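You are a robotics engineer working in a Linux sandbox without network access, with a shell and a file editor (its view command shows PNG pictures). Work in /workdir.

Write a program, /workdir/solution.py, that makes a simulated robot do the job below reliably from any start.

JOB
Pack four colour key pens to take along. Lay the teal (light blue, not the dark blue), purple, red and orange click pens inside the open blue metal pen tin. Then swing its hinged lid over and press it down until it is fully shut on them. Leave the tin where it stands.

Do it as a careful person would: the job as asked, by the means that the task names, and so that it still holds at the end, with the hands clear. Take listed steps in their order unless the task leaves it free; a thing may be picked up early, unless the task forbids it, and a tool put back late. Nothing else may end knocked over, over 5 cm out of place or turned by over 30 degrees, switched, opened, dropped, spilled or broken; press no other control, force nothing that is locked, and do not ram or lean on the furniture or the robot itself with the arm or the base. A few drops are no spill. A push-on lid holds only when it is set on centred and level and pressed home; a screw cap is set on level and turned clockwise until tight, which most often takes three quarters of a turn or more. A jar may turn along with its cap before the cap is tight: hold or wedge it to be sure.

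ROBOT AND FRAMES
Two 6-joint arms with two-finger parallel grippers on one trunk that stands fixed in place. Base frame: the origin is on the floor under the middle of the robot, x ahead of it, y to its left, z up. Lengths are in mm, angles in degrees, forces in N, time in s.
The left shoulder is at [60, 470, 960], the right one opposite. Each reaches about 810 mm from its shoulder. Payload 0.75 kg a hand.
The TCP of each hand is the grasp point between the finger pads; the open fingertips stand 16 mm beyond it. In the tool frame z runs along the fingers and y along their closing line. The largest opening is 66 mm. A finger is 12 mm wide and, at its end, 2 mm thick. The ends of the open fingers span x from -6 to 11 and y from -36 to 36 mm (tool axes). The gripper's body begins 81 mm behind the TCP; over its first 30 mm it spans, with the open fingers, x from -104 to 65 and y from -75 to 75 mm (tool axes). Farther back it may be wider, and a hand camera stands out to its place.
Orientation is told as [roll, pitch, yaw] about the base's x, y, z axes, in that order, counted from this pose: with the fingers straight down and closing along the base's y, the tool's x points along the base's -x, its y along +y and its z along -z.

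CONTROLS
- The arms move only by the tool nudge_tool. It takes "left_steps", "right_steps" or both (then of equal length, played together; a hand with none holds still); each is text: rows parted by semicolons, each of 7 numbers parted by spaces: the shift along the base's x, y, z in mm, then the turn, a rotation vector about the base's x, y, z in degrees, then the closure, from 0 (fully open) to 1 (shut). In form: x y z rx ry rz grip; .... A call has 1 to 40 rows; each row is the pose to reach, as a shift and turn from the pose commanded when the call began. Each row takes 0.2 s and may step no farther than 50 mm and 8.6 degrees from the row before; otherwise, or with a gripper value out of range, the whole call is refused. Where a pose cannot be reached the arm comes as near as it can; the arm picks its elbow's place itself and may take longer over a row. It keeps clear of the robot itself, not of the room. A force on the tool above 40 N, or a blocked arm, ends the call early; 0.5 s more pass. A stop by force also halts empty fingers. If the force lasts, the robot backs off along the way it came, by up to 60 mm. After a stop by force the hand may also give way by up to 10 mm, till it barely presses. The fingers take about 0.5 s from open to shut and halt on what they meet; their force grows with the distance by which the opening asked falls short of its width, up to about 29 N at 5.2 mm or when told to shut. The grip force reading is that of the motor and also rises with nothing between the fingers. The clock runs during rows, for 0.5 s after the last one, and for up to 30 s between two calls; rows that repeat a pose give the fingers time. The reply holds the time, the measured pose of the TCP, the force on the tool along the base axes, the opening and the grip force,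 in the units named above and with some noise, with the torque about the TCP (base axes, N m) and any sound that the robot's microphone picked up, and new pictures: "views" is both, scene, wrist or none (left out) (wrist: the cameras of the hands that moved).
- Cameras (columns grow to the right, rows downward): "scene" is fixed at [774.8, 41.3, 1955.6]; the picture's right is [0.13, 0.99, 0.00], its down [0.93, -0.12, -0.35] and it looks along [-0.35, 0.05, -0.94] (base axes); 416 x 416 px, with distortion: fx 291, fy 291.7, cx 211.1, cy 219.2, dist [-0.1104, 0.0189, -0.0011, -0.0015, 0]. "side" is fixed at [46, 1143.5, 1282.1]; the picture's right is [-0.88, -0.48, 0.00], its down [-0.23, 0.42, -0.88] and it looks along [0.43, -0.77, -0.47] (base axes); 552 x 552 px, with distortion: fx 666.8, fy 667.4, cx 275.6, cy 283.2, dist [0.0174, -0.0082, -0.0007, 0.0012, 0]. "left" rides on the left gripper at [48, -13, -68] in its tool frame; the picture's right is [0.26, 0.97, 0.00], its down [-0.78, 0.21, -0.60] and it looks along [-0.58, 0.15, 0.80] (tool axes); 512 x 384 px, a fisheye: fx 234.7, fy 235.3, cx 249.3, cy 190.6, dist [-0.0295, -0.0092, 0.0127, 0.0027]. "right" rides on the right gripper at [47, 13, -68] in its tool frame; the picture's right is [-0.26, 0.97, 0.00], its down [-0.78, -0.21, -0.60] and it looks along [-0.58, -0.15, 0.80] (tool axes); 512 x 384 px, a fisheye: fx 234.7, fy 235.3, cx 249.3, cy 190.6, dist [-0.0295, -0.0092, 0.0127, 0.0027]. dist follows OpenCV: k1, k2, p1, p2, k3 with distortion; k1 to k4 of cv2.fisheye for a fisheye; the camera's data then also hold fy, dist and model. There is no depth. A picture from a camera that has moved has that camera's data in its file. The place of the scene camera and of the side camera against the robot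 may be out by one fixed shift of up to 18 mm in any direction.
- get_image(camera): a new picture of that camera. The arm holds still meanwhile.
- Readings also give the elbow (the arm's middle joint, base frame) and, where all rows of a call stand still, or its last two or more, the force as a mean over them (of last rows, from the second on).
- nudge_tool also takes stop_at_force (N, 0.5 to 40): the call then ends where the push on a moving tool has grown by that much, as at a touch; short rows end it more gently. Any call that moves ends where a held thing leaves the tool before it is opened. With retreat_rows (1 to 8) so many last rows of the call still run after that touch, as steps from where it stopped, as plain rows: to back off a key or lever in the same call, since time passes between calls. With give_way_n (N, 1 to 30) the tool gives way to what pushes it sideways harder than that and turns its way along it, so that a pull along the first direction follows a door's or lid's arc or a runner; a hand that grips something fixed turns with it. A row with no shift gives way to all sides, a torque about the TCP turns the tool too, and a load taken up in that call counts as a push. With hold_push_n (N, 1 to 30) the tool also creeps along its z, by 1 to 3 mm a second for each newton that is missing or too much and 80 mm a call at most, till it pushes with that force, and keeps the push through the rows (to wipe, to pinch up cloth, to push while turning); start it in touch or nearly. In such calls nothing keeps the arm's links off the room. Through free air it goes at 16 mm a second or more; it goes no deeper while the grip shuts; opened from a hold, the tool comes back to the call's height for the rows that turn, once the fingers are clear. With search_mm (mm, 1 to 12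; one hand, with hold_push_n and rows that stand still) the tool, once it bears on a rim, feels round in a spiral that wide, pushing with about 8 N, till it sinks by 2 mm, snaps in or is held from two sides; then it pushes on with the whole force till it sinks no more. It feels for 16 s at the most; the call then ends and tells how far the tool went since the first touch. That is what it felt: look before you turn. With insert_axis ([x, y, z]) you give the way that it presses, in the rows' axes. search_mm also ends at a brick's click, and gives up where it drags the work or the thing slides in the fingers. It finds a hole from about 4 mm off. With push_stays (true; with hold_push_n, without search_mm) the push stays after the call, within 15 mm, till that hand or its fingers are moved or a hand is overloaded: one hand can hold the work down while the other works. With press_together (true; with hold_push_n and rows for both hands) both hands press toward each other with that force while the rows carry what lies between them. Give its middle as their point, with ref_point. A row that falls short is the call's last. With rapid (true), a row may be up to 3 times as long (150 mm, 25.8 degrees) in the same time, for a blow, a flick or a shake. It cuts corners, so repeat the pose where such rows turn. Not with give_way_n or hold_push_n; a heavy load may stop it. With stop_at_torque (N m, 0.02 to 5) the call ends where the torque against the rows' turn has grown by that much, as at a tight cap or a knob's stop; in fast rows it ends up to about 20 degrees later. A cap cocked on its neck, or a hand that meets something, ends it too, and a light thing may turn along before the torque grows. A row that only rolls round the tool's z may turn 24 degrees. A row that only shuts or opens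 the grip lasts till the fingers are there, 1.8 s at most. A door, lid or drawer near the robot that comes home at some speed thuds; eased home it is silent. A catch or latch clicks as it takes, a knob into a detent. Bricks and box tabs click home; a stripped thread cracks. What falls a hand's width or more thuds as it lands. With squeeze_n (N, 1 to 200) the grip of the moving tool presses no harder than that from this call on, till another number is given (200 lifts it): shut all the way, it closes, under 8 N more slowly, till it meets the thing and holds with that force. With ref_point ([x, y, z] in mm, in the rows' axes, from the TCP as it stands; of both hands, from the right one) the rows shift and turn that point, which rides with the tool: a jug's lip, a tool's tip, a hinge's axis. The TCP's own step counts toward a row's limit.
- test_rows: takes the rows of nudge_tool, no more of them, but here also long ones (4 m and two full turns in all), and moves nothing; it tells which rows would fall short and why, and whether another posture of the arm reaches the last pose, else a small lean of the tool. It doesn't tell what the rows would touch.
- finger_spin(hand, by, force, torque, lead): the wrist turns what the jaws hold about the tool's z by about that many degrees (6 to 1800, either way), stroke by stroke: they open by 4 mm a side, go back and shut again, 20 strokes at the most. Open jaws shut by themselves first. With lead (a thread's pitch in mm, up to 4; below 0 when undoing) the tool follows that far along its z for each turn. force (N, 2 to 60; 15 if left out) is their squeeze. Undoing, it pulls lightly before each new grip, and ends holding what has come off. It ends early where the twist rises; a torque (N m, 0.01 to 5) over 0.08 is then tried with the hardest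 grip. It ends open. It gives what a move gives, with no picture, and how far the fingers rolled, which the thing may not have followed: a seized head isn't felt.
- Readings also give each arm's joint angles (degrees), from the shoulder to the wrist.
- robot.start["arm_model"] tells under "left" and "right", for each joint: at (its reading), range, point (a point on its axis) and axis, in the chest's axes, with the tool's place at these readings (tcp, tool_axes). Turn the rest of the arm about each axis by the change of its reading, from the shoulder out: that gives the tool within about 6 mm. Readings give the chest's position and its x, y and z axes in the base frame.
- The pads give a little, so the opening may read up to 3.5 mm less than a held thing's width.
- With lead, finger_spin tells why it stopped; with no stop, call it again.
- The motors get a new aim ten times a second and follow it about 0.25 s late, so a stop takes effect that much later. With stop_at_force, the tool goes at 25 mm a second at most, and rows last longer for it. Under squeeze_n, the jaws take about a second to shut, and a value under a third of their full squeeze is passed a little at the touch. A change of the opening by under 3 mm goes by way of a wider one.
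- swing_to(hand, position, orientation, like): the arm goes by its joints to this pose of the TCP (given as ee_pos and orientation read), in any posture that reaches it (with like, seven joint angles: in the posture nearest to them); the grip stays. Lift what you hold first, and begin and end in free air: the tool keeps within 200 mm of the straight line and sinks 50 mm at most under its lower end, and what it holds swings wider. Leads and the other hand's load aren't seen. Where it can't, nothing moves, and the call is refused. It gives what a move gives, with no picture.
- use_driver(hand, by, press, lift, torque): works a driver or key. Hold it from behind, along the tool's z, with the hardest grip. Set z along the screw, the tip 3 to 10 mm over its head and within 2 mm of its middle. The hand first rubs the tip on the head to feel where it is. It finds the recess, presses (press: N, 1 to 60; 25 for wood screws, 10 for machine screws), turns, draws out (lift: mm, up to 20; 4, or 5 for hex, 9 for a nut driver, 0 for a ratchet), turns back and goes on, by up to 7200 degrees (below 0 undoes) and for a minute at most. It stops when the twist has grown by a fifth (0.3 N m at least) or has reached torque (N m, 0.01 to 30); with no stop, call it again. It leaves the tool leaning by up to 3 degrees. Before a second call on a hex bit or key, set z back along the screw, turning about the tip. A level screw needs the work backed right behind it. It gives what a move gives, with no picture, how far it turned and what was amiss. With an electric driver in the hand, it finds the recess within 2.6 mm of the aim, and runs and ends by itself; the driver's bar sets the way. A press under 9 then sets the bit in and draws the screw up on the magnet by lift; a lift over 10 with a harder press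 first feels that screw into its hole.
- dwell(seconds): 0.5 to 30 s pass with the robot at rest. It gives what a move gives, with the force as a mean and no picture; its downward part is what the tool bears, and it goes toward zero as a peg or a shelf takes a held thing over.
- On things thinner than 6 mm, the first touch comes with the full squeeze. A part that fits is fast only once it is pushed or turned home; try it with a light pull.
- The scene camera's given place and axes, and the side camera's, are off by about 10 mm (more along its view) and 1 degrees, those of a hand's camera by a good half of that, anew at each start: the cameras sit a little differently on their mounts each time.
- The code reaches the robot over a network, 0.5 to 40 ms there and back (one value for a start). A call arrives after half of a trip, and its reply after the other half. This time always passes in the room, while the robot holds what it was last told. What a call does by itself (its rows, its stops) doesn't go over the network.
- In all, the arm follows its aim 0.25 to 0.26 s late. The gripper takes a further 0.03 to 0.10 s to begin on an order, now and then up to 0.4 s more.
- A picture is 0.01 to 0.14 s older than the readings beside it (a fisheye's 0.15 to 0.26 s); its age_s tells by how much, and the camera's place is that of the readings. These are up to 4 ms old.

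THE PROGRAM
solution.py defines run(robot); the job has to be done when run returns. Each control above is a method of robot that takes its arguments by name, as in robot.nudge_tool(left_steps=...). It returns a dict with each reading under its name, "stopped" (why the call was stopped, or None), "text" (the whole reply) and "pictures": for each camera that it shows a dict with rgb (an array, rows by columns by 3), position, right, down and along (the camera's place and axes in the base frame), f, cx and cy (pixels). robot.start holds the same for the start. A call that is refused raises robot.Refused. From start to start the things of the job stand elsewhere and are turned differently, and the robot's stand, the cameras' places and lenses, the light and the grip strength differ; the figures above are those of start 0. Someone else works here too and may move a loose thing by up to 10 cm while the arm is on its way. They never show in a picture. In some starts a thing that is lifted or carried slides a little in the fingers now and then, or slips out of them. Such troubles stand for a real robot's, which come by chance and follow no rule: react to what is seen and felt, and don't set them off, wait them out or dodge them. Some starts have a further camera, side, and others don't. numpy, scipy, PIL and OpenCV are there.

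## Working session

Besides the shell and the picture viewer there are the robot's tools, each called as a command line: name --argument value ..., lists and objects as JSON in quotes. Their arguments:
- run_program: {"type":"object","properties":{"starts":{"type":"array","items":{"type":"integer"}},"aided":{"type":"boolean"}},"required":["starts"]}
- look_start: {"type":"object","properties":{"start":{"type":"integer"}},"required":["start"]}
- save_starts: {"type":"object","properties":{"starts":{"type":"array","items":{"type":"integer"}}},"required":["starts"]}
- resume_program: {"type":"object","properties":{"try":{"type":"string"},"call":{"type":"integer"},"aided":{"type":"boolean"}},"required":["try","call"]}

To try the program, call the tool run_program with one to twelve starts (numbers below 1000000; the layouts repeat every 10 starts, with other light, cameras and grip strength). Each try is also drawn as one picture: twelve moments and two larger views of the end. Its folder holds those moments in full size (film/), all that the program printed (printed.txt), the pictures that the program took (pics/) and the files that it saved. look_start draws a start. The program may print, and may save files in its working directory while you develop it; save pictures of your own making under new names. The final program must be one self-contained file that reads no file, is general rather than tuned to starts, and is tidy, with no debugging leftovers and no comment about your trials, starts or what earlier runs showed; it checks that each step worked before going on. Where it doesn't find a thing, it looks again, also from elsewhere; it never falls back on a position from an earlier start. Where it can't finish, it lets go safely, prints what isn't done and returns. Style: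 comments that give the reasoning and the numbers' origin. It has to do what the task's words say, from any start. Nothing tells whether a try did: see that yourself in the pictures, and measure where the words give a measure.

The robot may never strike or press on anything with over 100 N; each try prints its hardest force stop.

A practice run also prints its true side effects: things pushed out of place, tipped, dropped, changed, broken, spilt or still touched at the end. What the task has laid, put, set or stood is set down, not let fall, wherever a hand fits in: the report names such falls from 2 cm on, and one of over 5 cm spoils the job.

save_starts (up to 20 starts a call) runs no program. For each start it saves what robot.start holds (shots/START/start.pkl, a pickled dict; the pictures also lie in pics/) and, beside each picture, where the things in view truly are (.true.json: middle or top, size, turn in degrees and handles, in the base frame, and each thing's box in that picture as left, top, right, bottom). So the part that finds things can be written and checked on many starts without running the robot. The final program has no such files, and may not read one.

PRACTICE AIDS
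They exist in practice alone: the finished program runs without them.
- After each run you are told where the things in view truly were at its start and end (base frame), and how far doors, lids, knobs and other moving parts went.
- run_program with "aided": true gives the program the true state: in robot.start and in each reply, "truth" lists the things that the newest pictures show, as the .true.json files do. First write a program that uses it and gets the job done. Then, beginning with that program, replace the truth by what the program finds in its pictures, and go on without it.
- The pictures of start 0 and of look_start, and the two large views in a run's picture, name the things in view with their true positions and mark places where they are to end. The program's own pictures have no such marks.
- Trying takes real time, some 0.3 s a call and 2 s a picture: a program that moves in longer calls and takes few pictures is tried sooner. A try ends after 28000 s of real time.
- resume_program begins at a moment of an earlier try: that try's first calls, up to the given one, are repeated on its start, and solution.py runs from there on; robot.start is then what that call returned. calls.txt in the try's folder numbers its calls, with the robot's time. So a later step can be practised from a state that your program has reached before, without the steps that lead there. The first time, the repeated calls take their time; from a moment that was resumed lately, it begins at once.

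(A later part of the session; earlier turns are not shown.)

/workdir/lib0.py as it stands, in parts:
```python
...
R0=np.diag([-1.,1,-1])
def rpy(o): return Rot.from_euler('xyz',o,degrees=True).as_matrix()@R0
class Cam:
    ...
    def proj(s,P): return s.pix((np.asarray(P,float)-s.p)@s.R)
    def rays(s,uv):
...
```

View /workdir/v/a.png

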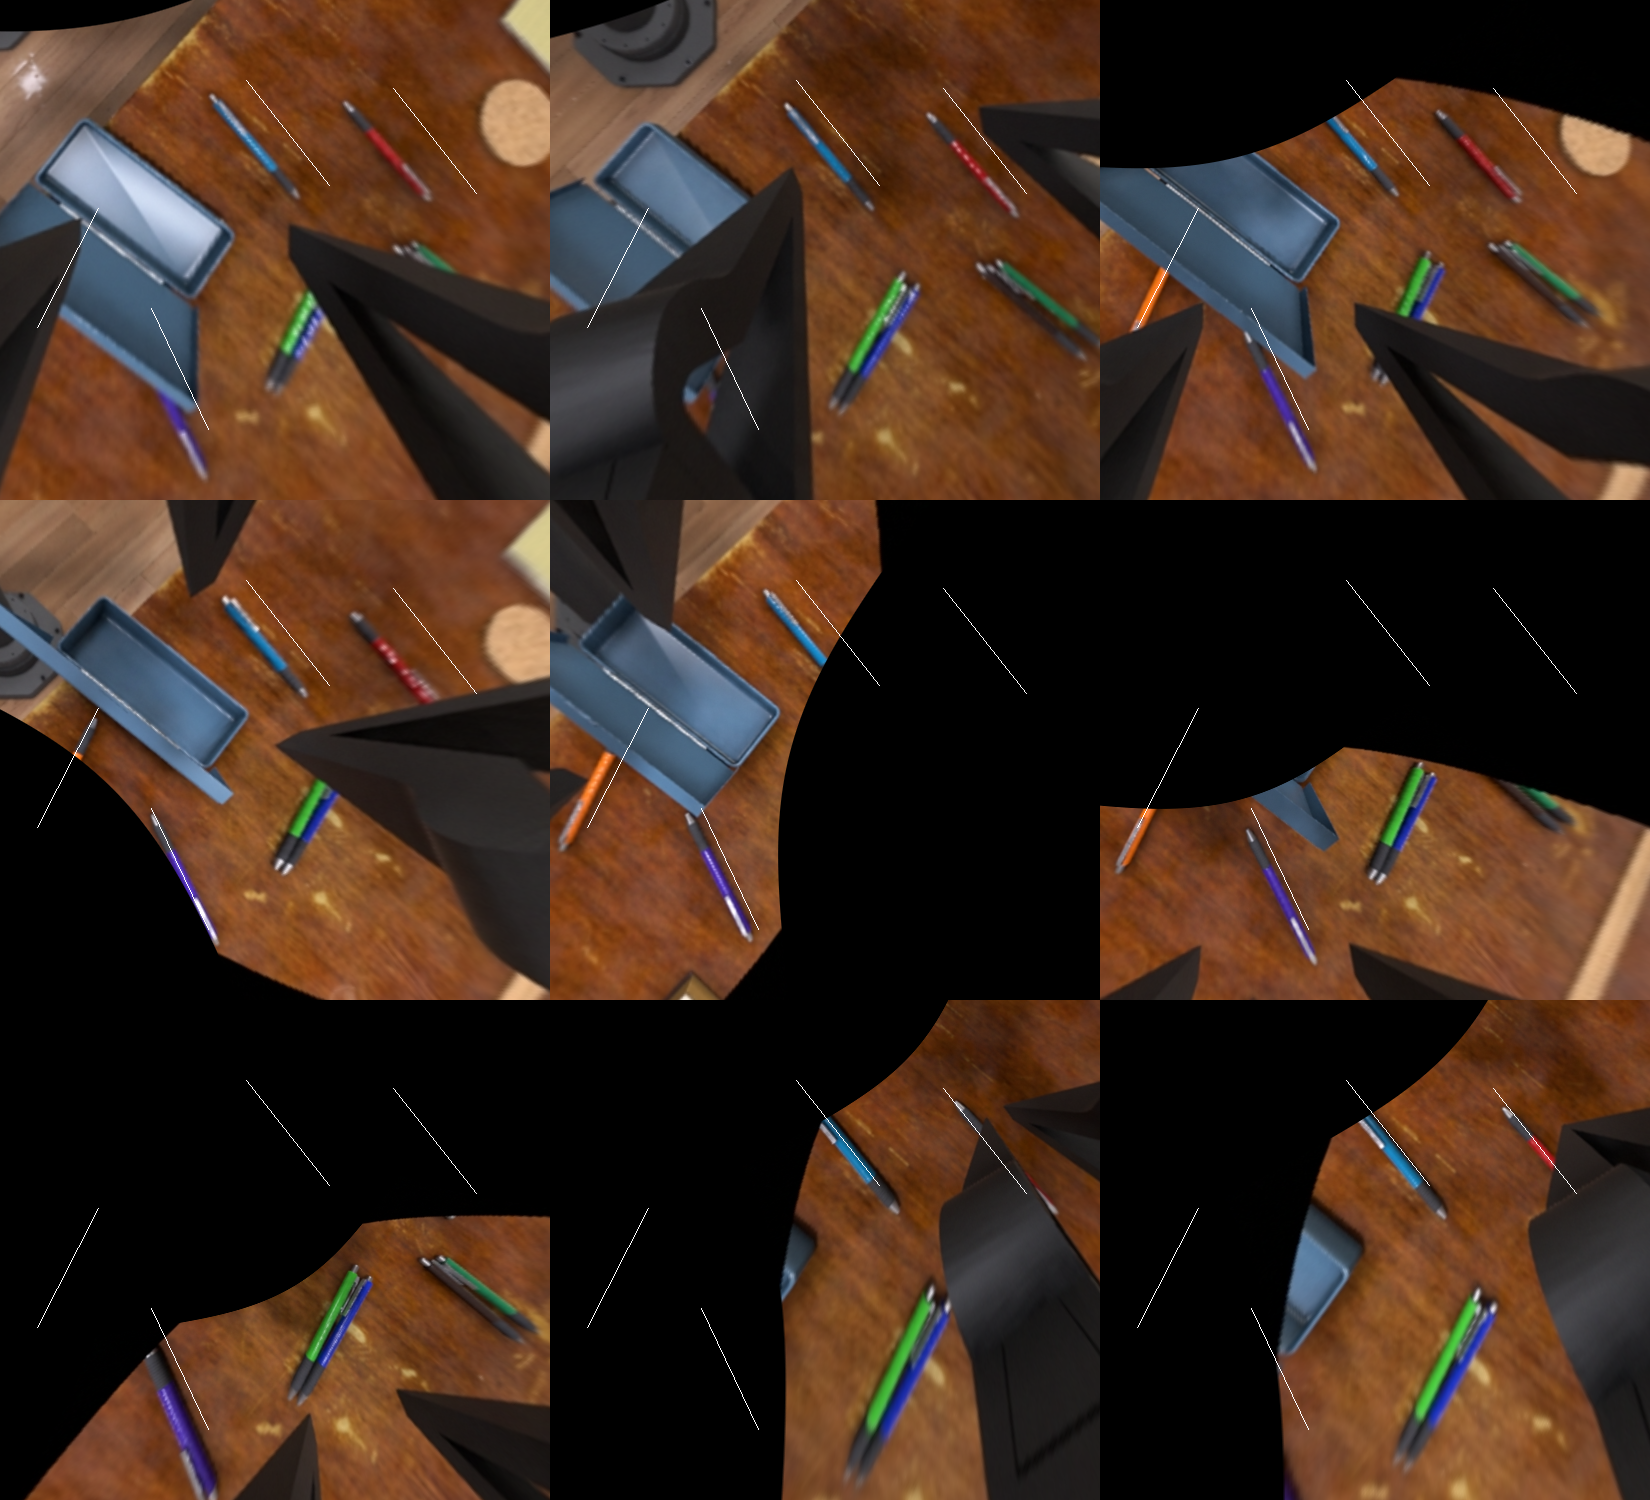

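```bash
cd /workdir; cat > ba0.py <<'E'
import numpy as np, cv2, pickle, sys, time
from lib0 import *
from scipy.optimize import least_squares
from scipy import sparse
Z=760.
def wood(rgb):
    b=cv2.GaussianBlur(rgb,(0,0),1.0).astype(np.float32)
    r,g,bl=b[...,0],b[...,1],b[...,2]
    m=(r>35)&(bl<0.5*r)&(g<0.85*r)&(g>0.27*r)
    return cv2.erode(m.astype(np.uint8),np.ones((5,5),np.uint8))
def prep(c):
    c.m=wood(c.rgb); c.g=np.log(c.rgb[...,0].astype(np.float32)*0.5+c.rgb[...,1]+10)
    c.p0=c.p.copy();c.R0=c.R.copy()
def tex(c,x0,y0,nx,ny,res):
    X,Y=np.meshgrid(x0+res*np.arange(nx),y0+res*np.arange(ny),indexing='ij')
    P=np.stack([X,Y,np.full_like(X,Z)],-1)
    uv=c.proj(P).astype(np.float32)
    g=cv2.remap(c.g,uv[...,0],uv[...,1],cv2.INTER_LINEAR)
    m=cv2.remap(c.m,uv[...,0],uv[...,1],cv2.INTER_NEAREST).astype(np.float32)
    d=np.linalg.norm(P-c.p,axis=-1)
    m*=(d*d/(c.p[2]-Z)/c.f[0]<3.0)
    a=cv2.GaussianBlur(g*m,(0,0),1.0)/(cv2.GaussianBlur(m,(0,0),1.0)+1e-4)
    b=cv2.GaussianBlur(g*m,(0,0),5.)/(cv2.GaussianBlur(m,(0,0),5.)+1e-4)
    return (a-b)*m,m
def match(A,B,grid,S,h=16,step=16):
    x0,y0,nx,ny,res=grid
    (ta,ma),(tb,mb)=A.t,B.t
    fa=cv2.boxFilter(ma,-1,(2*h+1,2*h+1));fb=cv2.boxFilter(mb,-1,(2*h+1,2*h+1))
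    out=[]
    for i in range(h+S,nx-h-S,step):
        for j in range(h+S,ny-h-S,step):
            if fa[i,j]<0.9 or fb[i,j]<0.6: continue
            r=cv2.matchTemplate(tb[i-h-S:i+h+S+1,j-h-S:j+h+S+1],ta[i-h:i+h+1,j-h:j+h+1],cv2.TM_CCORR_NORMED)
            r=np.where(fb[i-S:i+S+1,j-S:j+S+1]>0.8,r,0)
            a,b=np.unravel_index(np.argmax(r),r.shape)
            if r[a,b]<0.55 or min(a,b)<1 or max(a,b)>2*S-1: continue
            w=r[a-1:a+2,b-1:b+2]
            if w.min()==0: continue
            g=np.array([w[2,1]-w[0,1],w[1,2]-w[1,0]])/2
            H=np.array([[w[2,1]+w[0,1]-2*w[1,1],(w[2,2]+w[0,0]-w[0,2]-w[2,0])/4],[0,w[1,2]+w[1,0]-2*w[1,1]]]);H[1,0]=H[0,1]
            if np.linalg.det(H)<=0: continue
            d=-np.linalg.solve(H,g)
            if np.abs(d).max()>1: continue
            out.append((x0+res*i,y0+res*j,x0+res*(i+a-S+d[0]),y0+res*(j+b-S+d[1]),r[a,b]))
    return np.array(out).reshape(-1,5)
def solve(cams,ms,anch=None,wp=1.0):
    n=len(cams)
    def poses(x):
        x=x.reshape(n,6)
        return np.array([c.p0 for c in cams])+x[:,:3], Rot.from_rotvec(x[:,3:],degrees=True).as_matrix()@np.array([c.R0 for c in cams])
    I=np.concatenate([np.full(len(m[2]),m[0]) for m in ms]);J=np.concatenate([np.full(len(m[2]),m[1]) for m in ms])
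    ra=np.concatenate([m[2] for m in ms]);rb=np.concatenate([m[3] for m in ms])
    def hit(p,R,I,r,z=Z):
        d=np.einsum('nij,nj->ni',R[I],r); t=(z-p[I,2])/d[:,2]
        return p[I]+d*t[:,None],t
    def f(x):
        p,R=poses(x)
        a,ta=hit(p,R,I,ra);b,tb=hit(p,R,J,rb)
        e=(a-b)[:,:2]/np.hypot(ta,tb)[:,None]*235/0.3
        pr=(x.reshape(n,6)/[10,10,10,4,4,4]).ravel()*wp
        o=[e.ravel(),pr]
        if anch is not None:
            q,t=hit(p,R,anch[0],anch[1],765.)
            o.append((np.sum((q[:,:2]-anch[2])*anch[3],1))/0.7)
        return np.concatenate(o)
    x=np.concatenate([np.r_[c.p-c.p0,Rot.from_matrix(c.R@c.R0.T).as_rotvec(degrees=True)] for c in cams])
    for it in range(12):
        r=f(x);Jm=np.stack([(f(x+1e-3*e)-r)/1e-3 for e in np.eye(len(x))],1)
        w=1/(1+(r/max(1.5,40*0.5**it))**2);w[2*len(I):2*len(I)+6*n]=1
        x=x-np.linalg.solve(Jm.T@(Jm*w[:,None]),Jm.T@(w*r))
    p,R=poses(x)
    for c,a,b in zip(cams,p,R): c.p=a;c.R=b
    r=f(x)
    print('n',len(I),'med px',np.median(np.abs(r[:2*len(I)]))*0.3, 'anch',None if anch is None else np.median(np.abs(r[2*len(I)+6*n:]))*0.7)
def penpts(c,truth,tol):
    b=c.rgb.astype(np.float32);r,g,bl=b[...,0],b[...,1],b[...,2]
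    M={'teal':(bl>2.5*r)&(g>1.8*r)&(bl>50),'purple':(bl>2.2*g)&(r>1.2*g)&(bl>50),'red':(r>3.6*g)&(r>60)&(bl>0.7*g),'orange':(r>170)&(bl<0.3*r)&(g<0.55*r)}
    out=[]
    for t in truth:
        k=t['name'].split()[0]
        if t['name'].endswith('click pen') and k in M:
            v,u=np.nonzero(cv2.erode(M[k].astype(np.uint8),np.ones((2,2),np.uint8)).astype(bool)|M[k]);uv=np.stack([u,v],1).astype(float)
            if len(uv)==0: continue
            P=c.hit(uv,765.)[:,:2]-t['centre'][:2];a=np.radians(t['yaw']);d=np.array([np.cos(a),np.sin(a)]);nn=np.array([-d[1],d[0]])
            s=P@d;ok=(np.abs(P@nn)<tol)&(np.abs(s)<80)
            if ok.sum()<40 or np.linalg.norm(c.p-t['centre'])>2.0*(c.p[2]-Z): continue
            q=P[ok].mean(0)+t['centre'][:2]
            ray=c.rays(c.proj(np.r_[q,765.]))
            out.append((ray,t['centre'][:2],nn))
    return out
def register(cams,truth,grid):
    for c in cams: prep(c)
    for rnd,S in enumerate((36,12,4,4)):
        for c in cams: c.t=tex(c,*grid)
        ms=[]
        for i,A in enumerate(cams):
            ov=[(np.sum(A.t[1]*B.t[1]) if j<i else 0) for j,B in enumerate(cams)]
            for j in np.argsort(ov)[::-1][:5]:
                if ov[j]<2000: continue
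                m=match(A,cams[j],grid,S)
                if len(m)<8: continue
                H,inl=cv2.findHomography(m[:,:2],m[:,2:4],cv2.RANSAC,2.0)
                if H is None or inl.sum()<8: continue
                tot=len(m);m=m[inl.ravel()>0]
                z=np.full((len(m),1),Z)
                ms.append((i,j,A.rays(A.proj(np.c_[m[:,:2],z])),cams[j].rays(cams[j].proj(np.c_[m[:,2:4],z]))))
        an=None
        if rnd>0:
            L=[(i,)+q for i,c in enumerate(cams) for q in penpts(c,truth,(0,35,15,10)[rnd])]
            an=[np.array([l[k] for l in L]) for k in range(4)]
        solve(cams,ms,an,0.3)
    cnt=np.zeros(len(cams),int)
    for m in ms: cnt[m[0]]+=len(m[2]);cnt[m[1]]+=len(m[2])
    return cnt
if __name__=='__main__':
    log=pickle.load(open(sys.argv[1]+'/log.pkl','rb'))
    truth=log[0][2]['truth']
    tin=[t for t in truth if t['name']=='pen tin' and 'centre' in t][0]['centre']
    h='left' if tin[1]>0 else 'right'
    rs=[l[2] for l in log[1:] if h in l[2].get('pictures',{})]
    cams=[Cam(r['pictures'][h]) for r in rs]
    t=time.time()
    cnt=register(cams,truth,(100.,tin[1]-500.,600,700,1.5))
    print(time.time()-t)
    np.set_printoptions(precision=1,suppress=True,linewidth=200)
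    out=[]
    for c,r,k in zip(cams,rs,cnt):
        Rt=rpy(r[h+'_orientation']);pt=np.array(r[h+'_ee_pos'])
        dR=c.R@c.R0.T
        tcp=c.p+dR@(pt-c.p0)
        rv=Rot.from_matrix(dR).as_rotvec(degrees=True)
        print(k,np.array(r[h+'_joint angles']),'dcam',c.p-c.p0,'dtcp',tcp-pt,'rot',rv,'rot tool',Rt.T@rv)
        out.append(dict(q=r[h+'_joint angles'],p0=c.p0,R0=c.R0,p=c.p,R=c.R,pt=pt,Rt=Rt,n=k))
    pickle.dump((h,log[0][2]['arm_model'][h],out),open(sys.argv[1]+'/ba.pkl','wb'))
E
python3 ba0.py runs/002_start5
```

```text
n 2164 med px 0.12030954415354292 anch None
n 3046 med px 0.04871091371297535 anch 0.2781877968750326
n 3247 med px 0.044823074141806404 anch 0.3073561365612525
n 3250 med px 0.044886837017131795 anch 0.29900463248480946
22.318524599075317
629 [ 1.6 11.8  0.  86.7  0.1 82.2  0.1] dcam [-0.9 -4.8 19.2] dtcp [-5.7 -0.  17.1] rot [ 5.8  4.6 -2.7] rot tool [-5.7  4.8  2.6]
788 [-18.1  34.    0.   54.3   0.3 112.   -0.2] dcam [  8.  -10.7  23.2] dtcp [ 0.3 -6.4 23.1] rot [ 3.4  6.1 -2.1] rot tool [-5.6  4.8  0.1]
763 [  0.6  55.1   0.   18.1   0.5 115.    0.7] dcam [ -9.8 -13.6   3.4] dtcp [-20.5  -7.1   0.2] rot [ 5.2  8.4 -0.5] rot tool [-5.2  8.4 -0.3]
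377 [ 0.5 36.   0.  64.8  0.7 76.9  0.2] dcam [ 8.2 -8.1 14. ] dtcp [ 1.6 -3.4 10.5] rot [ 5.8  6.2 -2.5] rot tool [-5.7  6.2  2.7]
362 [ 2.2 35.3  0.  63.2 -4.6 79.7 62.7] dcam [  2.2 -14.1  12.5] dtcp [-1.1 -9.7 15.7] rot [ 4.6  5.  -2.1] rot tool [-6.4 -1.5  2.7]
218 [  2.6  40.    0.   54.2  -5.4  89.4 122.6] dcam [ 10.8 -13.7  11.7] dtcp [ 7.9 -9.  17.2] rot [ 3.5  4.1 -1.6] rot tool [-1.6 -5.1  1.8]
311 [ -1.2  35.8   0.   61.7   5.2  81.5 -61.9] dcam [ 2.3 -0.1 20. ] dtcp [-3.6  5.  14.2] rot [ 5.8  3.5 -2.9] rot tool [0.3 6.9 2.7]
230 [  -1.2   41.3    0.    51.9    4.5   91.4 -120.8] dcam [ 9.6 -0.  18.7] dtcp [ 4.7  6.1 15.4] rot [ 4.8  2.6 -2.4] rot tool [4.9 3.  1.8]
242 [ -1.4  46.2   0.   51.6   7.3  61.9 -64.7] dcam [-3.3 -1.8 15.2] dtcp [-7.8  1.3  8.1] rot [ 6.1  3.3 -2.4] rot tool [0.8 6.  4. ]
210 [ 0.3 45.4  0.  57.6  1.7 54.5 -0.6] dcam [-6.5 -8.4 10.1] dtcp [-9.7 -6.7  6. ] rot [ 6.   4.6 -2.6] rot tool [-4.5  4.7  4.5]
164 [-14.2  46.2   0.   61.8   1.3  47.3  -0.1] dcam [ -5.2 -12.7  10.3] dtcp [ -8.1 -12.6   6.1] rot [ 4.5  5.8 -2.9] rot tool [-4.1  4.6  5. ]
177 [-23.9  46.4   0.   61.5   0.8  69.4   0.6] dcam [  1.2 -12.8  17.1] dtcp [ -4.4 -11.3  14.6] rot [ 3.2  6.5 -3.3] rot tool [-5.4  4.6  3.5]
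215 [-22.8  47.5   0.   61.6  -3.4  67.4  43.2] dcam [  4.9 -16.4  13.9] dtcp [  0.6 -14.3  15.1] rot [ 2.4  6.6 -3. ] rot tool [-6.7  0.6  3.6]
345 [-33.7  27.9   0.   94.    0.6  55.    1. ] dcam [  0.6 -12.4  17.3] dtcp [ -4.1 -13.1  14.6] rot [ 1.6  6.7 -4.4] rot tool [-4.9  4.6  4.6]
392 [-33.9  23.3   0.   91.5   0.8  62.5   0.7] dcam [  0.8 -12.   17.5] dtcp [ -4.4 -12.1  14.9] rot [ 1.8  6.8 -3.9] rot tool [-5.2  4.6  4.1]
423 [-14.7  21.8   0.   92.1   0.9  62.2   0. ] dcam [-1.7 -8.1 17.2] dtcp [-6.7 -6.5 14.5] rot [ 4.   5.9 -3.8] rot tool [-5.1  4.7  4.1]
287 [ 0.  21.5  0.  92.4  0.9 62.  -0.3] dcam [-2.1 -4.7 17. ] dtcp [-6.6 -1.8 14.2] rot [ 5.4  4.8 -3.8] rot tool [-5.2  4.8  4.1]
367 [ 0.  12.3  0.  87.9  0.9 76.8 -0.3] dcam [-2.  -4.5 17.7] dtcp [-6.7 -0.3 15.1] rot [ 5.7  4.7 -2.8] rot tool [-5.5  4.8  3. ]
```

```bash
cd /workdir; cat > kin0.py <<'E'
import numpy as np,pickle,sys
from lib0 import *
from scipy.optimize import least_squares
np.set_printoptions(precision=1,suppress=True,linewidth=200)
h,am,D=pickle.load(open(sys.argv[1]+'/ba.pkl','rb'))
def fk(q):
    R=np.eye(3);t=np.zeros(3);ax=[];pt=[]
    for i in (0,1,3,4,5,6):
        a=R@np.array(am['axis'][i]);a/=np.linalg.norm(a);p=R@np.array(am['point'][i])+t
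        ax.append(a);pt.append(p+[0,0,960])
        Q=Rot.from_rotvec(a*np.radians(q[i]-am['at'][i])).as_matrix()
        R=Q@R;t=Q@(t-p)+p
    return R@np.array(am['tcp'])+t+[0,0,960],R@np.array(am['tool_axes']).T,np.array(ax),np.array(pt)
for d in D:
    p,R,ax,pt=fk(d['q']); d['ax']=ax;d['o']=pt
    d['e']=np.r_[d['p']-d['p0'],Rot.from_matrix(d['R']@d['R0'].T).as_rotvec(degrees=True)]
print('fk check',[np.round(fk(d['q'])[0]-d['pt'],1) for d in D[:4]])
for mode in ('joints','rot about tcp','both'):
    A=[];b=[]
    for d in D:
        cols=[]
        for a,o in zip(d['ax'],d['o']):
            if mode!='rot about tcp': cols.append(np.r_[np.cross(a,d['p0']-o)*np.pi/180,a])
            if mode!='joints': cols.append(np.r_[np.cross(a,d['p0']-d['pt'])*np.pi/180,a])
        for k in range(3): cols.append(np.r_[d['Rt'][:,k],0,0,0])
        for k in range(3): cols.append(np.r_[0,0,0,d['Rt'][:,k]])
        for k in range(3): cols.append(np.r_[np.eye(3)[k],0,0,0])
        W=np.array([1,1,1,3,3,3.])
        A.append(np.array(cols).T*W[:,None]);b.append(d['e']*W)
    A=np.vstack(A);b=np.concatenate(b)
    w=np.ones(len(b))
    for it in range(10):
        x=np.linalg.solve(A.T@(A*w[:,None])+np.eye(A.shape[1])*0.03,A.T@(w*b))
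        w=1/(1+((b-A@x)/2)**2)
    print(mode,x)
    r=((b-A@x).reshape(-1,6)/W)
    print(np.sqrt((r**2).mean(0)),np.median(abs(r),0))
    if mode!='both': print(r)
E
python3 kin0.py runs/002_start5
```

```text
fk check [array([-0.3, -0.1, -0. ]), array([-0. , -0. ,  0.1]), array([0. , 0.4, 0.1]), array([0. , 0.2, 0.3])]
joints [  1.4   0.5  -1.3  -4.7   4.5  -0.2   6.6  -1.8 -13.1  -1.    1.    0.3  12.1  -5.2   1.2]
[3.2 1.  3.9 0.2 0.9 0.1] [0.7 0.4 0.5 0.1 0.1 0.1]
[[ -0.4  -0.8  -0.1  -0.1   0.1  -0.1]
 [  1.9  -0.2   0.5  -0.4  -0.   -0. ]
 [ -8.8  -3.  -16.2  -0.4   3.7   0.2]
 [ 10.1  -1.4  -3.5   0.1   1.5   0.2]
 [  0.   -0.5  -0.5   0.    0.   -0. ]
 [  0.7  -0.3  -0.1  -0.    0.1   0.1]
 [  0.7  -0.5   0.4  -0.1   0.1  -0. ]
 [  0.4  -0.3   0.5  -0.1   0.2   0. ]
 [ -0.5   0.3   1.8   0.1  -0.1   0.1]
 [  0.1   0.6  -0.5   0.2  -0.1   0.1]
 [ -0.2   1.5   0.5   0.2  -0.1   0. ]
 [  1.2   0.2   0.2   0.   -0.    0.1]
 [  1.1   0.9   0.2   0.   -0.    0. ]
 [ -0.9   0.4   0.1   0.1  -0.   -0. ]
 [ -0.4   0.5  -0.1   0.   -0.1  -0.1]
 [ -0.9   0.4  -0.1   0.   -0.   -0. ]
 [ -0.8   0.3  -0.4   0.1   0.1  -0. ]
 [ -0.5  -0.2  -0.5  -0.    0.   -0.1]]
rot about tcp [  0.5  -0.   -0.   -4.7   3.8  -0.7   7.2  -2.9 -11.6  -1.    0.9   0.7   2.1  -3.5   3.9]
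[3.6 2.7 4.3 0.1 1.  0.1] [0.6 2.  1.1 0.1 0.1 0.1]
[[  0.3   5.4   1.7   0.    0.1  -0.1]
 [  1.1   0.3   5.5   0.    0.1  -0.1]
 [-11.2  -1.5 -14.5  -0.2   3.7   0.2]
 [  9.9   1.6  -3.4   0.1   1.5   0.2]
 [ -1.    2.8   1.2   0.1  -0.    0. ]
 [ -1.    1.5   3.    0.    0.1   0.1]
 [  0.9   1.3  -0.4  -0.    0.1  -0.1]
 [ -0.    0.3   1.   -0.    0.2  -0.1]
 [ -0.5  -2.5  -3.8  -0.1  -0.    0. ]
 [  0.   -1.3  -5.3  -0.1  -0.1   0. ]
 [  0.9  -4.1  -4.8  -0.1  -0.2  -0. ]
 [  0.5  -2.6  -0.3   0.1  -0.    0. ]
 [  0.1  -1.8   0.5   0.1  -0.    0.1]
 [ -0.2  -3.   -0.2   0.1   0.   -0.1]
 [ -0.6  -2.1   0.    0.   -0.   -0.1]
 [ -0.7   1.2  -0.2   0.    0.   -0.1]
 [  0.3   3.5  -0.5   0.1   0.1  -0.1]
 [ -0.1   5.1   0.2   0.    0.1  -0.1]]
both [  1.2  -0.5   0.4  -0.1  -0.6  -0.1  -3.5  -1.3   3.4   0.9  -0.6  -0.4   6.7  -2.1 -12.6  -1.    0.9   0.1  10.9  -3.    3.5]
[3.4 0.8 3.9 0.1 0.9 0.1] [0.6 0.2 0.3 0.  0.1 0.1]
```

```bash
cd /workdir; cat > solution.py <<'E'
import numpy as np, pickle, os, sys
from scipy.spatial.transform import Rotation as Rot
R0=np.diag([-1.,1,-1])
def rpy(o): return Rot.from_euler('xyz',o,degrees=True).as_matrix()@R0
def run(robot):
    s=robot.start
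    things=s['truth']
    tin=[t for t in things if t['name']=='pen tin' and 'centre' in t][0]
    c=np.array(tin['centre'])
    h='left' if c[1]>0 else 'right'
    sh=np.array([60,470 if h=='left' else -470,960.])
    log=[('start',None,s)]
    cmd=[np.array(s[h+'_ee_pos']),rpy(s[h+'_orientation'])]
    def go(p,R,g=0,views='none',rep=0,sp=30):
        d=np.array(p)-cmd[0]; rv=Rot.from_matrix(R@cmd[1].T).as_rotvec(degrees=True)
        n=int(max(1,np.ceil(np.linalg.norm(d)/sp),np.ceil(np.linalg.norm(rv)/6)))
        rows=[list(d*k/n)+list(rv*k/n)+[g] for k in range(1,n+1)]+[list(d)+list(rv)+[g]]*rep
        r=robot.nudge_tool(**{h+'_steps':';'.join(' '.join('%.3f'%v for v in q) for q in rows)},views=views)
        cmd[0]=np.array(p,float);cmd[1]=R
        log.append(('go',(np.array(p),R,g),r))
        if r['stopped']: print(len(log),r['stopped'])
        return r
    def dw(t=0.5):
        r=robot.dwell(seconds=t); log.append(('dwell',(cmd[0],cmd[1],None),r))
    def pic(cam=None):
        r=robot.get_image(camera=cam or h); log.append(('pic',(cmd[0],cmd[1],None),r)); return r
    def P(rad,az,z): return np.array([sh[0]+rad*np.cos(np.radians(az)),sh[1]+rad*np.sin(np.radians(az)),z])
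    def O(az,tilt,spin): return Rot.from_euler('z',az,degrees=True).as_matrix()@Rot.from_euler('y',-tilt,degrees=True).as_matrix()@Rot.from_euler('z',spin,degrees=True).as_matrix()@R0
    rng=np.random.default_rng(1)
    for rad,az,z,ti,sp in [(420,-10,1000,0,0),(480,10,980,-12,0),(500,0,950,0,70),(500,-15,950,0,-70),(640,-5,920,25,0),(640,5,900,25,60),(600,5,900,12,-60),(400,-35,900,0,0),(400,-30,900,-15,30),(560,0,900,0,0)]:
        go(P(rad,az,z),O(az,ti,sp));dw();dw(2);r=pic()
    print(r.keys()); print(r['text'])
    p=P(560,3,880);R=O(0,0,0)
    go(p,R,1)
    for ax in (2,0,1):
        for k in list(range(1,7))+list(range(5,-7,-1))+list(range(-5,1)):
            go(p-np.eye(3)[ax]*4*k,R,1)
    p=np.array([600,-440,840.])
    for g in (0,0.25,0.5,0.75,0.9,1):
        go(p,R,g,rep=4);pic()
    for z in range(820,740,-4):
        p[2]=z;r=go(p,R,1)
        if z<800: pic()
        if z in (780,744): pic('side')
        if r['stopped']: break
    p[2]=900;go(p,R,1)
    pickle.dump(log,open('log.pkl','wb'))
E
```

```text
(no output)
```

run_program --starts '[6]' --aided true

```text
start 6: the program ran to its end; ended at 150 s after 159 calls; force stops 1, the hardest at 43 N; side effects: none; picture: runs/003_start6/film.png
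truly, at the start (base frame, mm): teal click pen middle [732.0, -457.0, 765.0], turned -39.0 degrees; pen tin top [510.0, -539.0, 764.0], turned 172.0 degrees; purple click pen middle [368.0, -779.0, 765.0], turned 153.0 degrees; orange click pen middle [374.0, -647.0, 765.0], turned -90.0 degrees; red click pen middle [635.0, -331.0, 765.0], turned 149.0 degrees; pen tin lid middle [503.0, -595.0, 821.0], turned to 115.0 degrees (shut 0.0, open 115.0); orange pen clip middle [374.0, -603.0, 772.0], turned to -0.0 degrees (shut 0.0, open 9.0); pen tin middle [510.0, -539.0, 772.0], turned 172.0 degrees
truly, at the end (base frame, mm): teal click pen middle [732.0, -457.0, 765.0], turned -39.0 degrees; pen tin top [510.0, -539.0, 764.0], turned 172.0 degrees; purple click pen middle [368.0, -779.0, 765.0], turned 153.0 degrees; orange click pen middle [374.0, -647.0, 765.0], turned -90.0 degrees; red click pen middle [635.0, -331.0, 765.0], turned 149.0 degrees; pen tin lid middle [503.0, -595.0, 821.0], turned to 115.0 degrees (shut 0.0, open 115.0); teal pen clip middle [697.0, -428.0, 772.0], turned to -0.0 degrees (shut 0.0, open 9.0); red pen clip middle [674.0, -354.0, 772.0], turned to -0.0 degrees (shut 0.0, open 9.0); red pen button middle [690.0, -364.0, 765.0], slid to -0.0 (shut 0.0, open 8.0); pen tin middle [510.0, -539.0, 772.0], turned 172.0 degrees; lime green pen button middle [651.0, -609.0, 765.0], slid to -0.0 (shut 0.0, open 8.0); blue pen button middle [664.0, -622.0, 765.0], slid to 3.5 (shut 0.0, open 8.0); blue pen clip middle [650.0, -631.0, 769.0], turned to -0.0 degrees (shut 0.0, open 9.0); lime green pen clip middle [647.0, -630.0, 765.0], turned to -0.0 degrees (shut 0.0, open 9.0); brown pen button middle [743.0, -605.0, 765.0], slid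 to -0.0 (shut 0.0, open 8.0); lime green click pen middle [616.0, -663.0, 765.0], turned -124.0 degrees
truly, parts that move: pen tin lid turns from 0 (shut) to 115 (open) degrees: 115 at the start, 115 to 115 on the way, 115 at the end; orange pen clip turns from 0 (shut) to 9 (open) degrees: -0 at the start, -0 to -0 on the way, -0 at the end; lime green pen button slides from 0 (shut) to 8 (open) mm: -0 at the start, -0 to -0 on the way, -0 at the end; blue pen clip turns from 0 (shut) to 9 (open) degrees: -0 at the start, -0 to -0 on the way, -0 at the end; lime green pen clip turns from 0 (shut) to 9 (open) degrees: -0 at the start, -0 to -0 on the way, -0 at the end; blue pen button slides from 0 (shut) to 8 (open) mm: 3.5 at the start, 3.5 to 3.5 on the way, 3.5 at the end; teal pen clip turns from 0 (shut) to 9 (open) degrees: -0 at the start, -0 to -0 on the way, -0 at the end; purple pen clip turns from 0 (shut) to 9 (open) degrees: -0 at the start, -0 to -0 on the way, -0 at the end
dict_keys(['stopped', 'text', 'taken', 'truth', 'pictures'])
taken
158 stopped in row 1 (right hand): the force on the tool passed its limit at 43 N (the readings are from after the stop); the commanded pose is now the measured one
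```

```bash
cd /workdir; cat > an2.py <<'E'
import numpy as np,pickle,sys
from lib0 import *
np.set_printoptions(precision=1,suppress=True,linewidth=200)
log=pickle.load(open('runs/003_start6/log.pkl','rb'));h='right';am=log[0][2]['arm_model'][h]
JI=[0,1,3,4,5,6]
def fk(q):
    R=np.eye(3);t=np.zeros(3);ax=[];pt=[]
    for k,i in enumerate(JI):
        a=R@np.array(am['axis'][i]);a/=np.linalg.norm(a);p=R@np.array(am['point'][i])+t
        ax.append(a);pt.append(p+[0,0,960])
        Q=Rot.from_rotvec(a*np.radians(q[k]-am['at'][i])).as_matrix()
        R=Q@R;t=Q@(t-p)+p
    P=R@np.array(am['tcp'])+t+[0,0,960]
    J=np.array([np.r_[np.cross(a,P-o)*np.pi/180,a] for a,o in zip(ax,pt)]).T
    return P,R@np.array(am['tool_axes']).T,J
def ik(p,R,q):
    q=q.copy()
    for _ in range(20):
        P,Q,J=fk(q);q+=np.linalg.solve(J,np.r_[p-P,Rot.from_matrix(R@Q.T).as_rotvec(degrees=True)])
    return q
if __name__=='__main__':
  for i,(k,c,r) in enumerate(log):
    if k in('go','dwell'):
        q=np.array(r[h+'_joint angles'])[JI];qc=ik(c[0],c[1],q);J=fk(q)[2]
        F=np.array(r[h+'_contact_force']);M=np.array(r[h+'_torque'])
        tau=J[:3].T@F*180/np.pi/1000+J[3:].T@M
        if i<42 or i%3==0 or i>128:
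          print(i,k[:2],c[0].round(0),np.array(r[h+'_ee_pos'])-c[0],'dq',q-qc,'tau',tau,'F',F.round(0),r[h+'_gripper_width'])
E
python3 an2.py | cut -c1-170
```

```text
1 go [ 474. -543. 1000.] [-3.3  3.1 -1.2] dq [ 0.3 -0.6  1.1  0.2 -0.5  0.1] tau [-0.1  1.   5.1  0.1  3.   0. ] F [-16.   3.  -4.] 66.1
2 dw [ 474. -543. 1000.] [-2.3  2.6 -1.2] dq [ 0.2 -0.5  0.9  0.2 -0.4  0. ] tau [0.5 0.7 4.8 0.4 2.9 0.1] F [-16.   4.  -4.] 66.1
3 dw [ 474. -543. 1000.] [-1.9  2.4 -0.9] dq [ 0.2 -0.4  0.8  0.2 -0.4  0. ] tau [0.4 0.9 4.  0.3 2.3 0. ] F [-12.   3.  -4.] 66.1
5 go [ 533. -387.  980.] [-0.5 -1.8 -2.5] dq [-0.2 -0.1  0.8  0.1 -0.5  0.3] tau [-0.4  2.2  6.1 -0.2  4.3  0. ] F [-24.  -5.  -6.] 66.1
6 dw [ 533. -387.  980.] [-0.5 -1.5 -2.5] dq [-0.2 -0.1  0.7  0.1 -0.4  0. ] tau [-0.3  2.   5.4 -0.2  3.7  0. ] F [-22.  -4.  -6.] 66.1
7 dw [ 533. -387.  980.] [-0.5 -1.  -2.5] dq [-0.2 -0.1  0.6  0.1 -0.4  0. ] tau [-0.1  0.9  4.1 -0.1  3.2  0.1] F [-18.  -3.  -3.] 66.1
9 go [ 560. -470.  950.] [ -1.1   1.  -19.7] dq [-0.1  2.9 -1.1  0.4  1.3  0.2] tau [-0.4 -0.9 -6.4 -0.3 -4.8  0. ] F [26. -1.  1.] 66.1
10 dw [ 560. -470.  950.] [ -1.4   0.7 -20.1] dq [-0.2  2.8 -0.9  0.6  1.1 -0.2] tau [ 0.9  0.8 -3.3  0.2 -3.2  0. ] F [16.  2. -2.] 66.1
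11 dw [ 560. -470.  950.] [ -1.4   0.6 -19.5] dq [-0.2  2.7 -0.9  0.6  1.1 -0.2] tau [-0.2  0.8 -2.9 -0.1 -2.8  0. ] F [14. -0. -2.] 66.1
13 go [ 543. -599.  950.] [ -1.7   2.2 -11.8] dq [ 0.4  1.1  0.5 -0.5 -0.1 -0. ] tau [-0.2  2.3  3.8 -0.1  1.8  0. ] F [-11.   2.  -5.] 66.1
14 dw [ 543. -599.  950.] [ -1.6   2.1 -11.6] dq [ 0.4  1.1  0.5 -0.5 -0.1  0.3] tau [0.2 0.8 0.4 0.1 0.2 0. ] F [ 1.  0. -1.] 66.1
15 dw [ 543. -599.  950.] [ -1.4   1.9 -11.3] dq [ 0.4  1.1  0.4 -0.5 -0.2  0.3] tau [ 0.   0.5  0.1  0.  -0.  -0. ] F [ 1. -0. -0.] 66.1
17 go [ 698. -526.  920.] [-4.3 -1.9 -6.3] dq [-0.3 -0.2  1.4  0.3 -0.3 -0.2] tau [ 0.3  2.3  6.6 -0.1  5.3 -0. ] F [-27.   3.  -1.] 66.1
18 dw [ 698. -526.  920.] [-3.4 -1.7 -5.8] dq [-0.3 -0.1  1.2  0.4 -0.3 -0.5] tau [-0.4  2.8  6.4 -0.2  5.  -0. ] F [-25.   2.  -2.] 66.1
19 dw [ 698. -526.  920.] [-3.  -1.6 -5.6] dq [-0.3 -0.1  1.1  0.4 -0.3 -0.5] tau [-0.5  1.   4.5 -0.2  3.9 -0. ] F [-21.   1.   0.] 66.1
21 go [ 698. -414.  900.] [-2.4 -2.5 -5.4] dq [-0.5  0.4  0.1  1.2  0.6 -0.8] tau [-0.1  0.7  3.8 -0.2  3.3 -0.1] F [-18.  -2.   1.] 66.1
22 dw [ 698. -414.  900.] [-2.4 -2.  -5.5] dq [-0.5  0.4 -0.   1.2  0.6 -0.8] tau [-0.1  0.5  3.1 -0.1  2.7 -0. ] F [-15.  -1.   1.] 66.1
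23 dw [ 698. -414.  900.] [-2.2 -2.  -5.6] dq [-0.5  0.4 -0.   1.2  0.6 -0.8] tau [-0.6 -0.   2.4 -0.2  2.3 -0. ] F [-12.  -2.   2.] 66.1
25 go [ 658. -418.  900.] [-1.1  1.6 -6.2] dq [ 0.4  0.3  0.5 -0.6 -0.4  0.3] tau [-0.4  1.5  3.4 -0.2  2.5 -0.1] F [-14.  -2.  -2.] 66.1
26 dw [ 658. -418.  900.] [-1.1  1.5 -6.2] dq [ 0.3  0.3  0.5 -0.6 -0.4  0.4] tau [ 0.5  1.1  3.   0.   2.3 -0. ] F [-14.  -0.  -1.] 66.1
27 dw [ 658. -418.  900.] [-1.   1.4 -6.3] dq [ 0.3  0.3  0.4 -0.5 -0.4  0.4] tau [ 0.5  0.9  2.6  0.   2.1 -0.1] F [-12.  -0.  -1.] 66.1
29 go [ 388. -699.  900.] [  1.    2.2 -11.2] dq [ 0.1  1.7 -0.3  0.6 -0.   0. ] tau [-0.2  0.1 -5.2  0.1 -3.8  0.1] F [ 14. -10.  -4.] 66.1
30 dw [ 388. -699.  900.] [  0.2   1.7 -11.1] dq [ 0.   1.7 -0.2  0.6 -0.  -0.1] tau [ 0.1  0.2 -4.7  0.2 -3.4  0.1] F [13. -9. -4.] 66.1
31 dw [ 388. -699.  900.] [ -0.3   1.8 -10.9] dq [ 0.   1.6 -0.1  0.6 -0.  -0.1] tau [ 0.   0.4 -4.1  0.2 -3.1  0.1] F [12. -8. -4.] 66.1
33 go [ 406. -670.  900.] [-2.7  1.  -0.7] dq [-0.4 -0.3  0.7  0.8 -0.2 -0.2] tau [0.1 1.6 5.4 0.1 2.8 0. ] F [-14.   8.  -2.] 66.1
34 dw [ 406. -670.  900.] [-2.5  0.8 -0.7] dq [-0.4 -0.2  0.5  0.7 -0.  -0.3] tau [-0.1  0.9  4.8  0.1  2.7  0. ] F [-14.   8.  -1.] 66.1
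35 dw [ 406. -670.  900.] [-2.   0.8 -0.4] dq [-0.4 -0.1  0.4  0.7 -0.  -0.3] tau [-0.2  0.2  3.  -0.   1.9  0. ] F [-10.   5.   1.] 66.1
37 go [ 620. -470.  900.] [-3.1  1.4 -3.9] dq [-0.1 -0.5  1.9  0.6 -1.  -0.4] tau [-0.4  3.2  6.8 -0.1  5.1  0. ] F [-27.  -1.  -3.] 66.1
38 dw [ 620. -470.  900.] [-2.6  1.1 -3.6] dq [ 0.  -0.3  1.4  0.5 -0.7 -0.3] tau [-0.6  3.2  6.7 -0.2  5.  -0. ] F [-27.  -1.  -3.] 66.1
39 dw [ 620. -470.  900.] [-2.2  1.2 -4. ] dq [ 0.  -0.2  1.2  0.5 -0.7 -0.3] tau [-0.   3.   6.6  0.1  5.1 -0. ] F [-27.  -0.  -3.] 66.1
41 go [ 619. -441.  880.] [-0.6  0.3  1.5] dq [-0.1 -0.3  0.5  0.4 -0.2 -0.3] tau [-0.  -3.2 -2.2  0.1 -0.4 -0. ] F [4. 0. 6.] 0.2
42 go [ 619. -441.  876.] [-1.1  0.8  1.3] dq [ 0.  -0.5  0.7  0.3 -0.4 -0.2] tau [-0.2 -3.6 -2.7  0.1 -0.6  0. ] F [ 5. -0.  6.] 0.2
45 go [ 619. -441.  864.] [-0.6  0.7  0.6] dq [ 0.  -0.3  0.5  0.3 -0.3 -0.2] tau [-0.4 -3.3 -2.6 -0.  -0.7 -0. ] F [ 5. -0.  6.] 0.2
48 go [ 619. -441.  860.] [-1.1  0.7 -2.7] dq [ 0.  -0.   0.7  0.3 -0.6 -0.2] tau [-0.2 -0.8  0.7  0.1  1.   0. ] F [-6. -1.  2.] 0.2
51 go [ 619. -441.  872.] [ -3.4   0.6 -10.8] dq [ 0.   0.5  1.2  0.3 -0.6 -0.2] tau [-0.3  3.3  5.7 -0.   3.8  0. ] F [-21.  -2.  -3.] 0.2
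54 go [ 619. -441.  884.] [ -4.8   0.5 -17.1] dq [ 0.   1.   1.4  0.3 -0.8 -0.2] tau [ 0.1  3.3  4.3  0.1  2.4 -0. ] F [-14.  -1.  -4.] 0.2
57 go [ 619. -441.  896.] [ -3.9   0.5 -19. ] dq [ 0.   1.4  1.1  0.3 -0.7 -0.2] tau [ 0.2  2.2  2.   0.2  0.7 -0. ] F [-5.  0. -4.] 0.2
60 go [ 619. -441.  900.] [ -2.3   0.6 -15.5] dq [ 0.   1.5  0.3  0.3 -0.2 -0.2] tau [ 0.1 -2.8 -5.7  0.1 -4.3  0. ] F [23.  2.  2.] 0.2
63 go [ 619. -441.  888.] [ -2.6   0.7 -12.6] dq [ 0.   1.   0.4  0.3 -0.2 -0.2] tau [-0.4 -3.2 -5.4 -0.1 -3.6 -0. ] F [20.  0.  3.] 0.2
66 go [ 615. -441.  880.] [ -3.4   0.2 -19.3] dq [-0.   1.9  0.2  0.3 -0.2 -0.2] tau [-0.2 -2.2 -6.1  0.  -4.7 -0. ] F [26.  1.  0.] 0.2
69 go [ 603. -441.  880.] [ -4.2  -0.2 -23.8] dq [-0.1  2.4  0.2  0.3 -0.2 -0.2] tau [-0.3 -1.1 -6.6 -0.1 -5.4 -0. ] F [29.  1. -3.] 0.2
72 go [ 599. -441.  880.] [ -5.   -0.3 -19.2] dq [-0.1  1.5  1.   0.3 -0.6 -0.3] tau [ 0.2  3.6  3.6  0.1  1.2 -0. ] F [-8. -0. -6.] 0.2
75 go [ 611. -441.  880.] [-3.1  0.5 -3.1] dq [-0.  -0.4  1.3  0.3 -0.7 -0.2] tau [0.1 3.1 6.8 0.1 4.7 0. ] F [-25.  -1.  -2.] 0.2
78 go [ 623. -441.  880.] [-2.7  1.2 -4.2] dq [ 0.  -0.4  1.5  0.3 -0.9 -0. ] tau [ 0.7  3.1  7.   0.2  5.4 -0. ] F [-29.  -0.  -2.] 0.2
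81 go [ 635. -441.  880.] [-2.6  1.6 -4.5] dq [ 0.1 -0.6  1.9  0.3 -1.1  0. ] tau [0.3 4.2 7.4 0.2 5.8 0.1] F [-31.  -1.  -3.] 0.2
84 go [ 639. -441.  880.] [ -3.1   1.2 -17. ] dq [ 0.   1.3  0.7  0.3 -0.3 -0.1] tau [ 0.  -3.  -5.6  0.1 -4.8  0. ] F [26.  2.  2.] 0.2
87 go [ 627. -441.  880.] [ -4.1   0.1 -26. ] dq [-0.1  2.6  0.1  0.2 -0.1 -0.1] tau [-0.1 -2.2 -7.4 -0.  -6.6  0. ] F [35.  2. -2.] 0.2
90 go [ 619. -445.  880.] [ -5.    1.5 -25.4] dq [ 0.1  2.4  0.5  0.2 -0.3  0.1] tau [ 0.5 -1.6 -6.8  0.3 -6.   0.1] F [31.  2. -3.] 0.2
93 go [ 619. -457.  880.] [ -5.    2.2 -25.7] dq [ 0.1  2.4  0.5  0.2 -0.3  0.1] tau [ 0.3 -1.  -5.8  0.2 -5.2  0.1] F [27.  1. -3.] 0.2
96 go [ 619. -461.  880.] [ -5.   -1.  -25.1] dq [-0.1  2.3  0.6  0.2 -0.4 -0.3] tau [-0.3 -0.4 -5.2 -0.1 -4.9 -0. ] F [26. -0. -4.] 0.2
99 go [ 619. -449.  880.] [ -5.2  -1.3 -24.4] dq [-0.2  2.1  0.8  0.2 -0.5 -0.2] tau [-0.2  1.3 -1.6 -0.  -2.3 -0. ] F [12. -0. -4.] 0.2
102 go [ 619. -437.  880.] [ -5.6  -1.  -23.6] dq [-0.1  1.8  1.1  0.2 -0.7 -0.3] tau [-0.5  0.6 -2.5 -0.2 -2.8 -0. ] F [14. -0. -4.] 0.2
105 go [ 619. -425.  880.] [ -5.5  -1.4 -21.4] dq [-0.1  1.5  1.3  0.2 -0.7 -0.3] tau [-0.1  4.4  4.   0.   1.5 -0. ] F [-9. -1. -7.] 0.2
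108 go [ 619. -421.  880.] [ -4.7   1.3 -18.7] dq [ 0.1  1.3  1.1  0.2 -0.7  0. ] tau [ 0.   0.7 -0.9  0.1 -1.3  0.1] F [ 6.  1. -2.] 0.2
111 go [ 619. -433.  880.] [ -3.6   0.9 -18.3] dq [-0.   1.6  0.6  0.2 -0.4  0. ] tau [ 0.1 -2.  -5.3  0.1 -4.2  0. ] F [22.  2.  0.] 0.2
114 go [ 600. -440.  840.] [ -6.4  -0.1 -23.9] dq [-0.1  2.2  0.7  0.4 -0.7 -0.3] tau [ 0.4 -0.7 -6.3  0.1 -5.  -0. ] F [26.  2. -5.] 65.9
120 go [ 600. -440.  840.] [ -7.2   0.1 -23.6] dq [-0.1  2.   1.1  0.4 -0.9 -0.3] tau [-0.4 -1.2 -6.7 -0.2 -5.1 -0. ] F [27.  1. -4.] 16.8
126 go [ 600. -440.  820.] [-3.   0.5 -4.8] dq [ 0.   0.2  0.4  0.2 -0.1 -0.2] tau [-0.1 -3.1 -3.7 -0.1 -1.7 -0. ] F [10.  0.  4.] 0.2
129 go [ 600. -440.  808.] [-0.7  0.6  1.1] dq [ 0.  -0.4  0.4  0.2 -0.2 -0.2] tau [-0.2 -2.9 -2.  -0.1 -0.2  0. ] F [ 3. -0.  5.] 0.2
130 go [ 600. -440.  804.] [-0.6  0.5  1.9] dq [ 0.  -0.3  0.4  0.2 -0.1 -0.2] tau [ 0.  -3.5 -2.5 -0.1 -0.4 -0. ] F [4. 0. 6.] 0.2
131 go [ 600. -440.  800.] [-0.5  0.6  1.1] dq [ 0.  -0.3  0.3  0.2 -0.2 -0.2] tau [ 0.4 -3.2 -2.5  0.1 -0.6 -0. ] F [5. 1. 5.] 0.2
132 go [ 600. -440.  796.] [-0.6  0.4  1.4] dq [ 0.  -0.3  0.3  0.2 -0.1 -0.2] tau [-0.  -3.7 -2.7 -0.1 -0.5 -0. ] F [4. 0. 6.] 0.2
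134 go [ 600. -440.  792.] [-0.5  0.6  1. ] dq [ 0.  -0.3  0.3  0.2 -0.1 -0.3] tau [ 0.2 -3.7 -2.8  0.  -0.6  0.1] F [4. 1. 6.] 0.2
136 go [ 600. -440.  788.] [-0.8  0.6  1.4] dq [ 0.  -0.3  0.3  0.2 -0.1 -0.3] tau [ 0.7 -3.5 -2.7  0.2 -0.6  0. ] F [5. 2. 6.] 0.2
138 go [ 600. -440.  784.] [-0.7  0.4  1.4] dq [ 0.  -0.4  0.4  0.2 -0.1 -0.3] tau [ 0.1 -3.1 -2.6 -0.1 -0.6 -0. ] F [5. 0. 5.] 0.2
140 go [ 600. -440.  780.] [-0.8  0.3  1.5] dq [-0.1 -0.4  0.4  0.2 -0.2 -0.3] tau [-0.1 -3.1 -2.5 -0.1 -0.6  0. ] F [5. 0. 5.] 0.2
143 go [ 600. -440.  776.] [-0.8  0.4  1.4] dq [-0.1 -0.3  0.4  0.2 -0.2 -0.3] tau [ 0.5 -2.5 -2.2  0.2 -0.6  0. ] F [4. 1. 4.] 0.2
145 go [ 600. -440.  772.] [-0.7  0.3  3.9] dq [-0.1 -0.6  0.5  0.2  0.  -0.3] tau [-0.1 -6.1 -3.8 -0.  -0.4  0. ] F [ 4.  0. 11.] 0.2
147 go [ 600. -440.  768.] [-0.6  0.2  7.8] dq [-0.1 -1.1  0.4  0.2  0.4 -0.3] tau [-0.1 -7.4 -3.4 -0.   0.6  0.1] F [ 0.  0. 15.] 0.2
149 go [ 600. -440.  764.] [-0.5  0.2 11.7] dq [-0.1 -1.5  0.5  0.2  0.8 -0.3] tau [ 0.6 -9.2 -3.4  0.2  1.4  0.1] F [-4.  1. 20.] 0.2
151 go [ 600. -440.  760.] [-0.4  0.2 15.5] dq [-0.1 -1.9  0.5  0.2  1.1 -0.3] tau [ -0.6 -12.   -5.   -0.2   1.4   0. ] F [-2. -1. 25.] 0.2
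153 go [ 600. -440.  756.] [-0.3  0.1 19.4] dq [-0.1 -2.3  0.5  0.2  1.5 -0.3] tau [ -0.4 -13.1  -4.1  -0.1   2.7   0. ] F [-8. -1. 29.] 0.2
155 go [ 600. -440.  752.] [-0.3  0.2 23.3] dq [-0.1 -2.8  0.5  0.2  1.8 -0.3] tau [  0.2 -14.5  -3.4   0.1   3.9   0. ] F [-14.  -0.  34.] 0.2
157 go [ 600. -440.  748.] [ 0.3 -1.3 28.5] dq [-0.2 -3.3  0.7  0.3  2.2 -0.6] tau [ 0.1 -1.4 -2.4 -0.1 -1.3 -0.1] F [8. 0. 0.] 0.2
159 go [ 600. -440.  900.] [ 1.6 -1.2  7.7] dq [-0.3  1.6 -4.4  0.3  4.3 -0.5] tau [ 0.3  4.2  2.3  0.  -0.2 -0. ] F [-1.  0. -8.] 0.2
```

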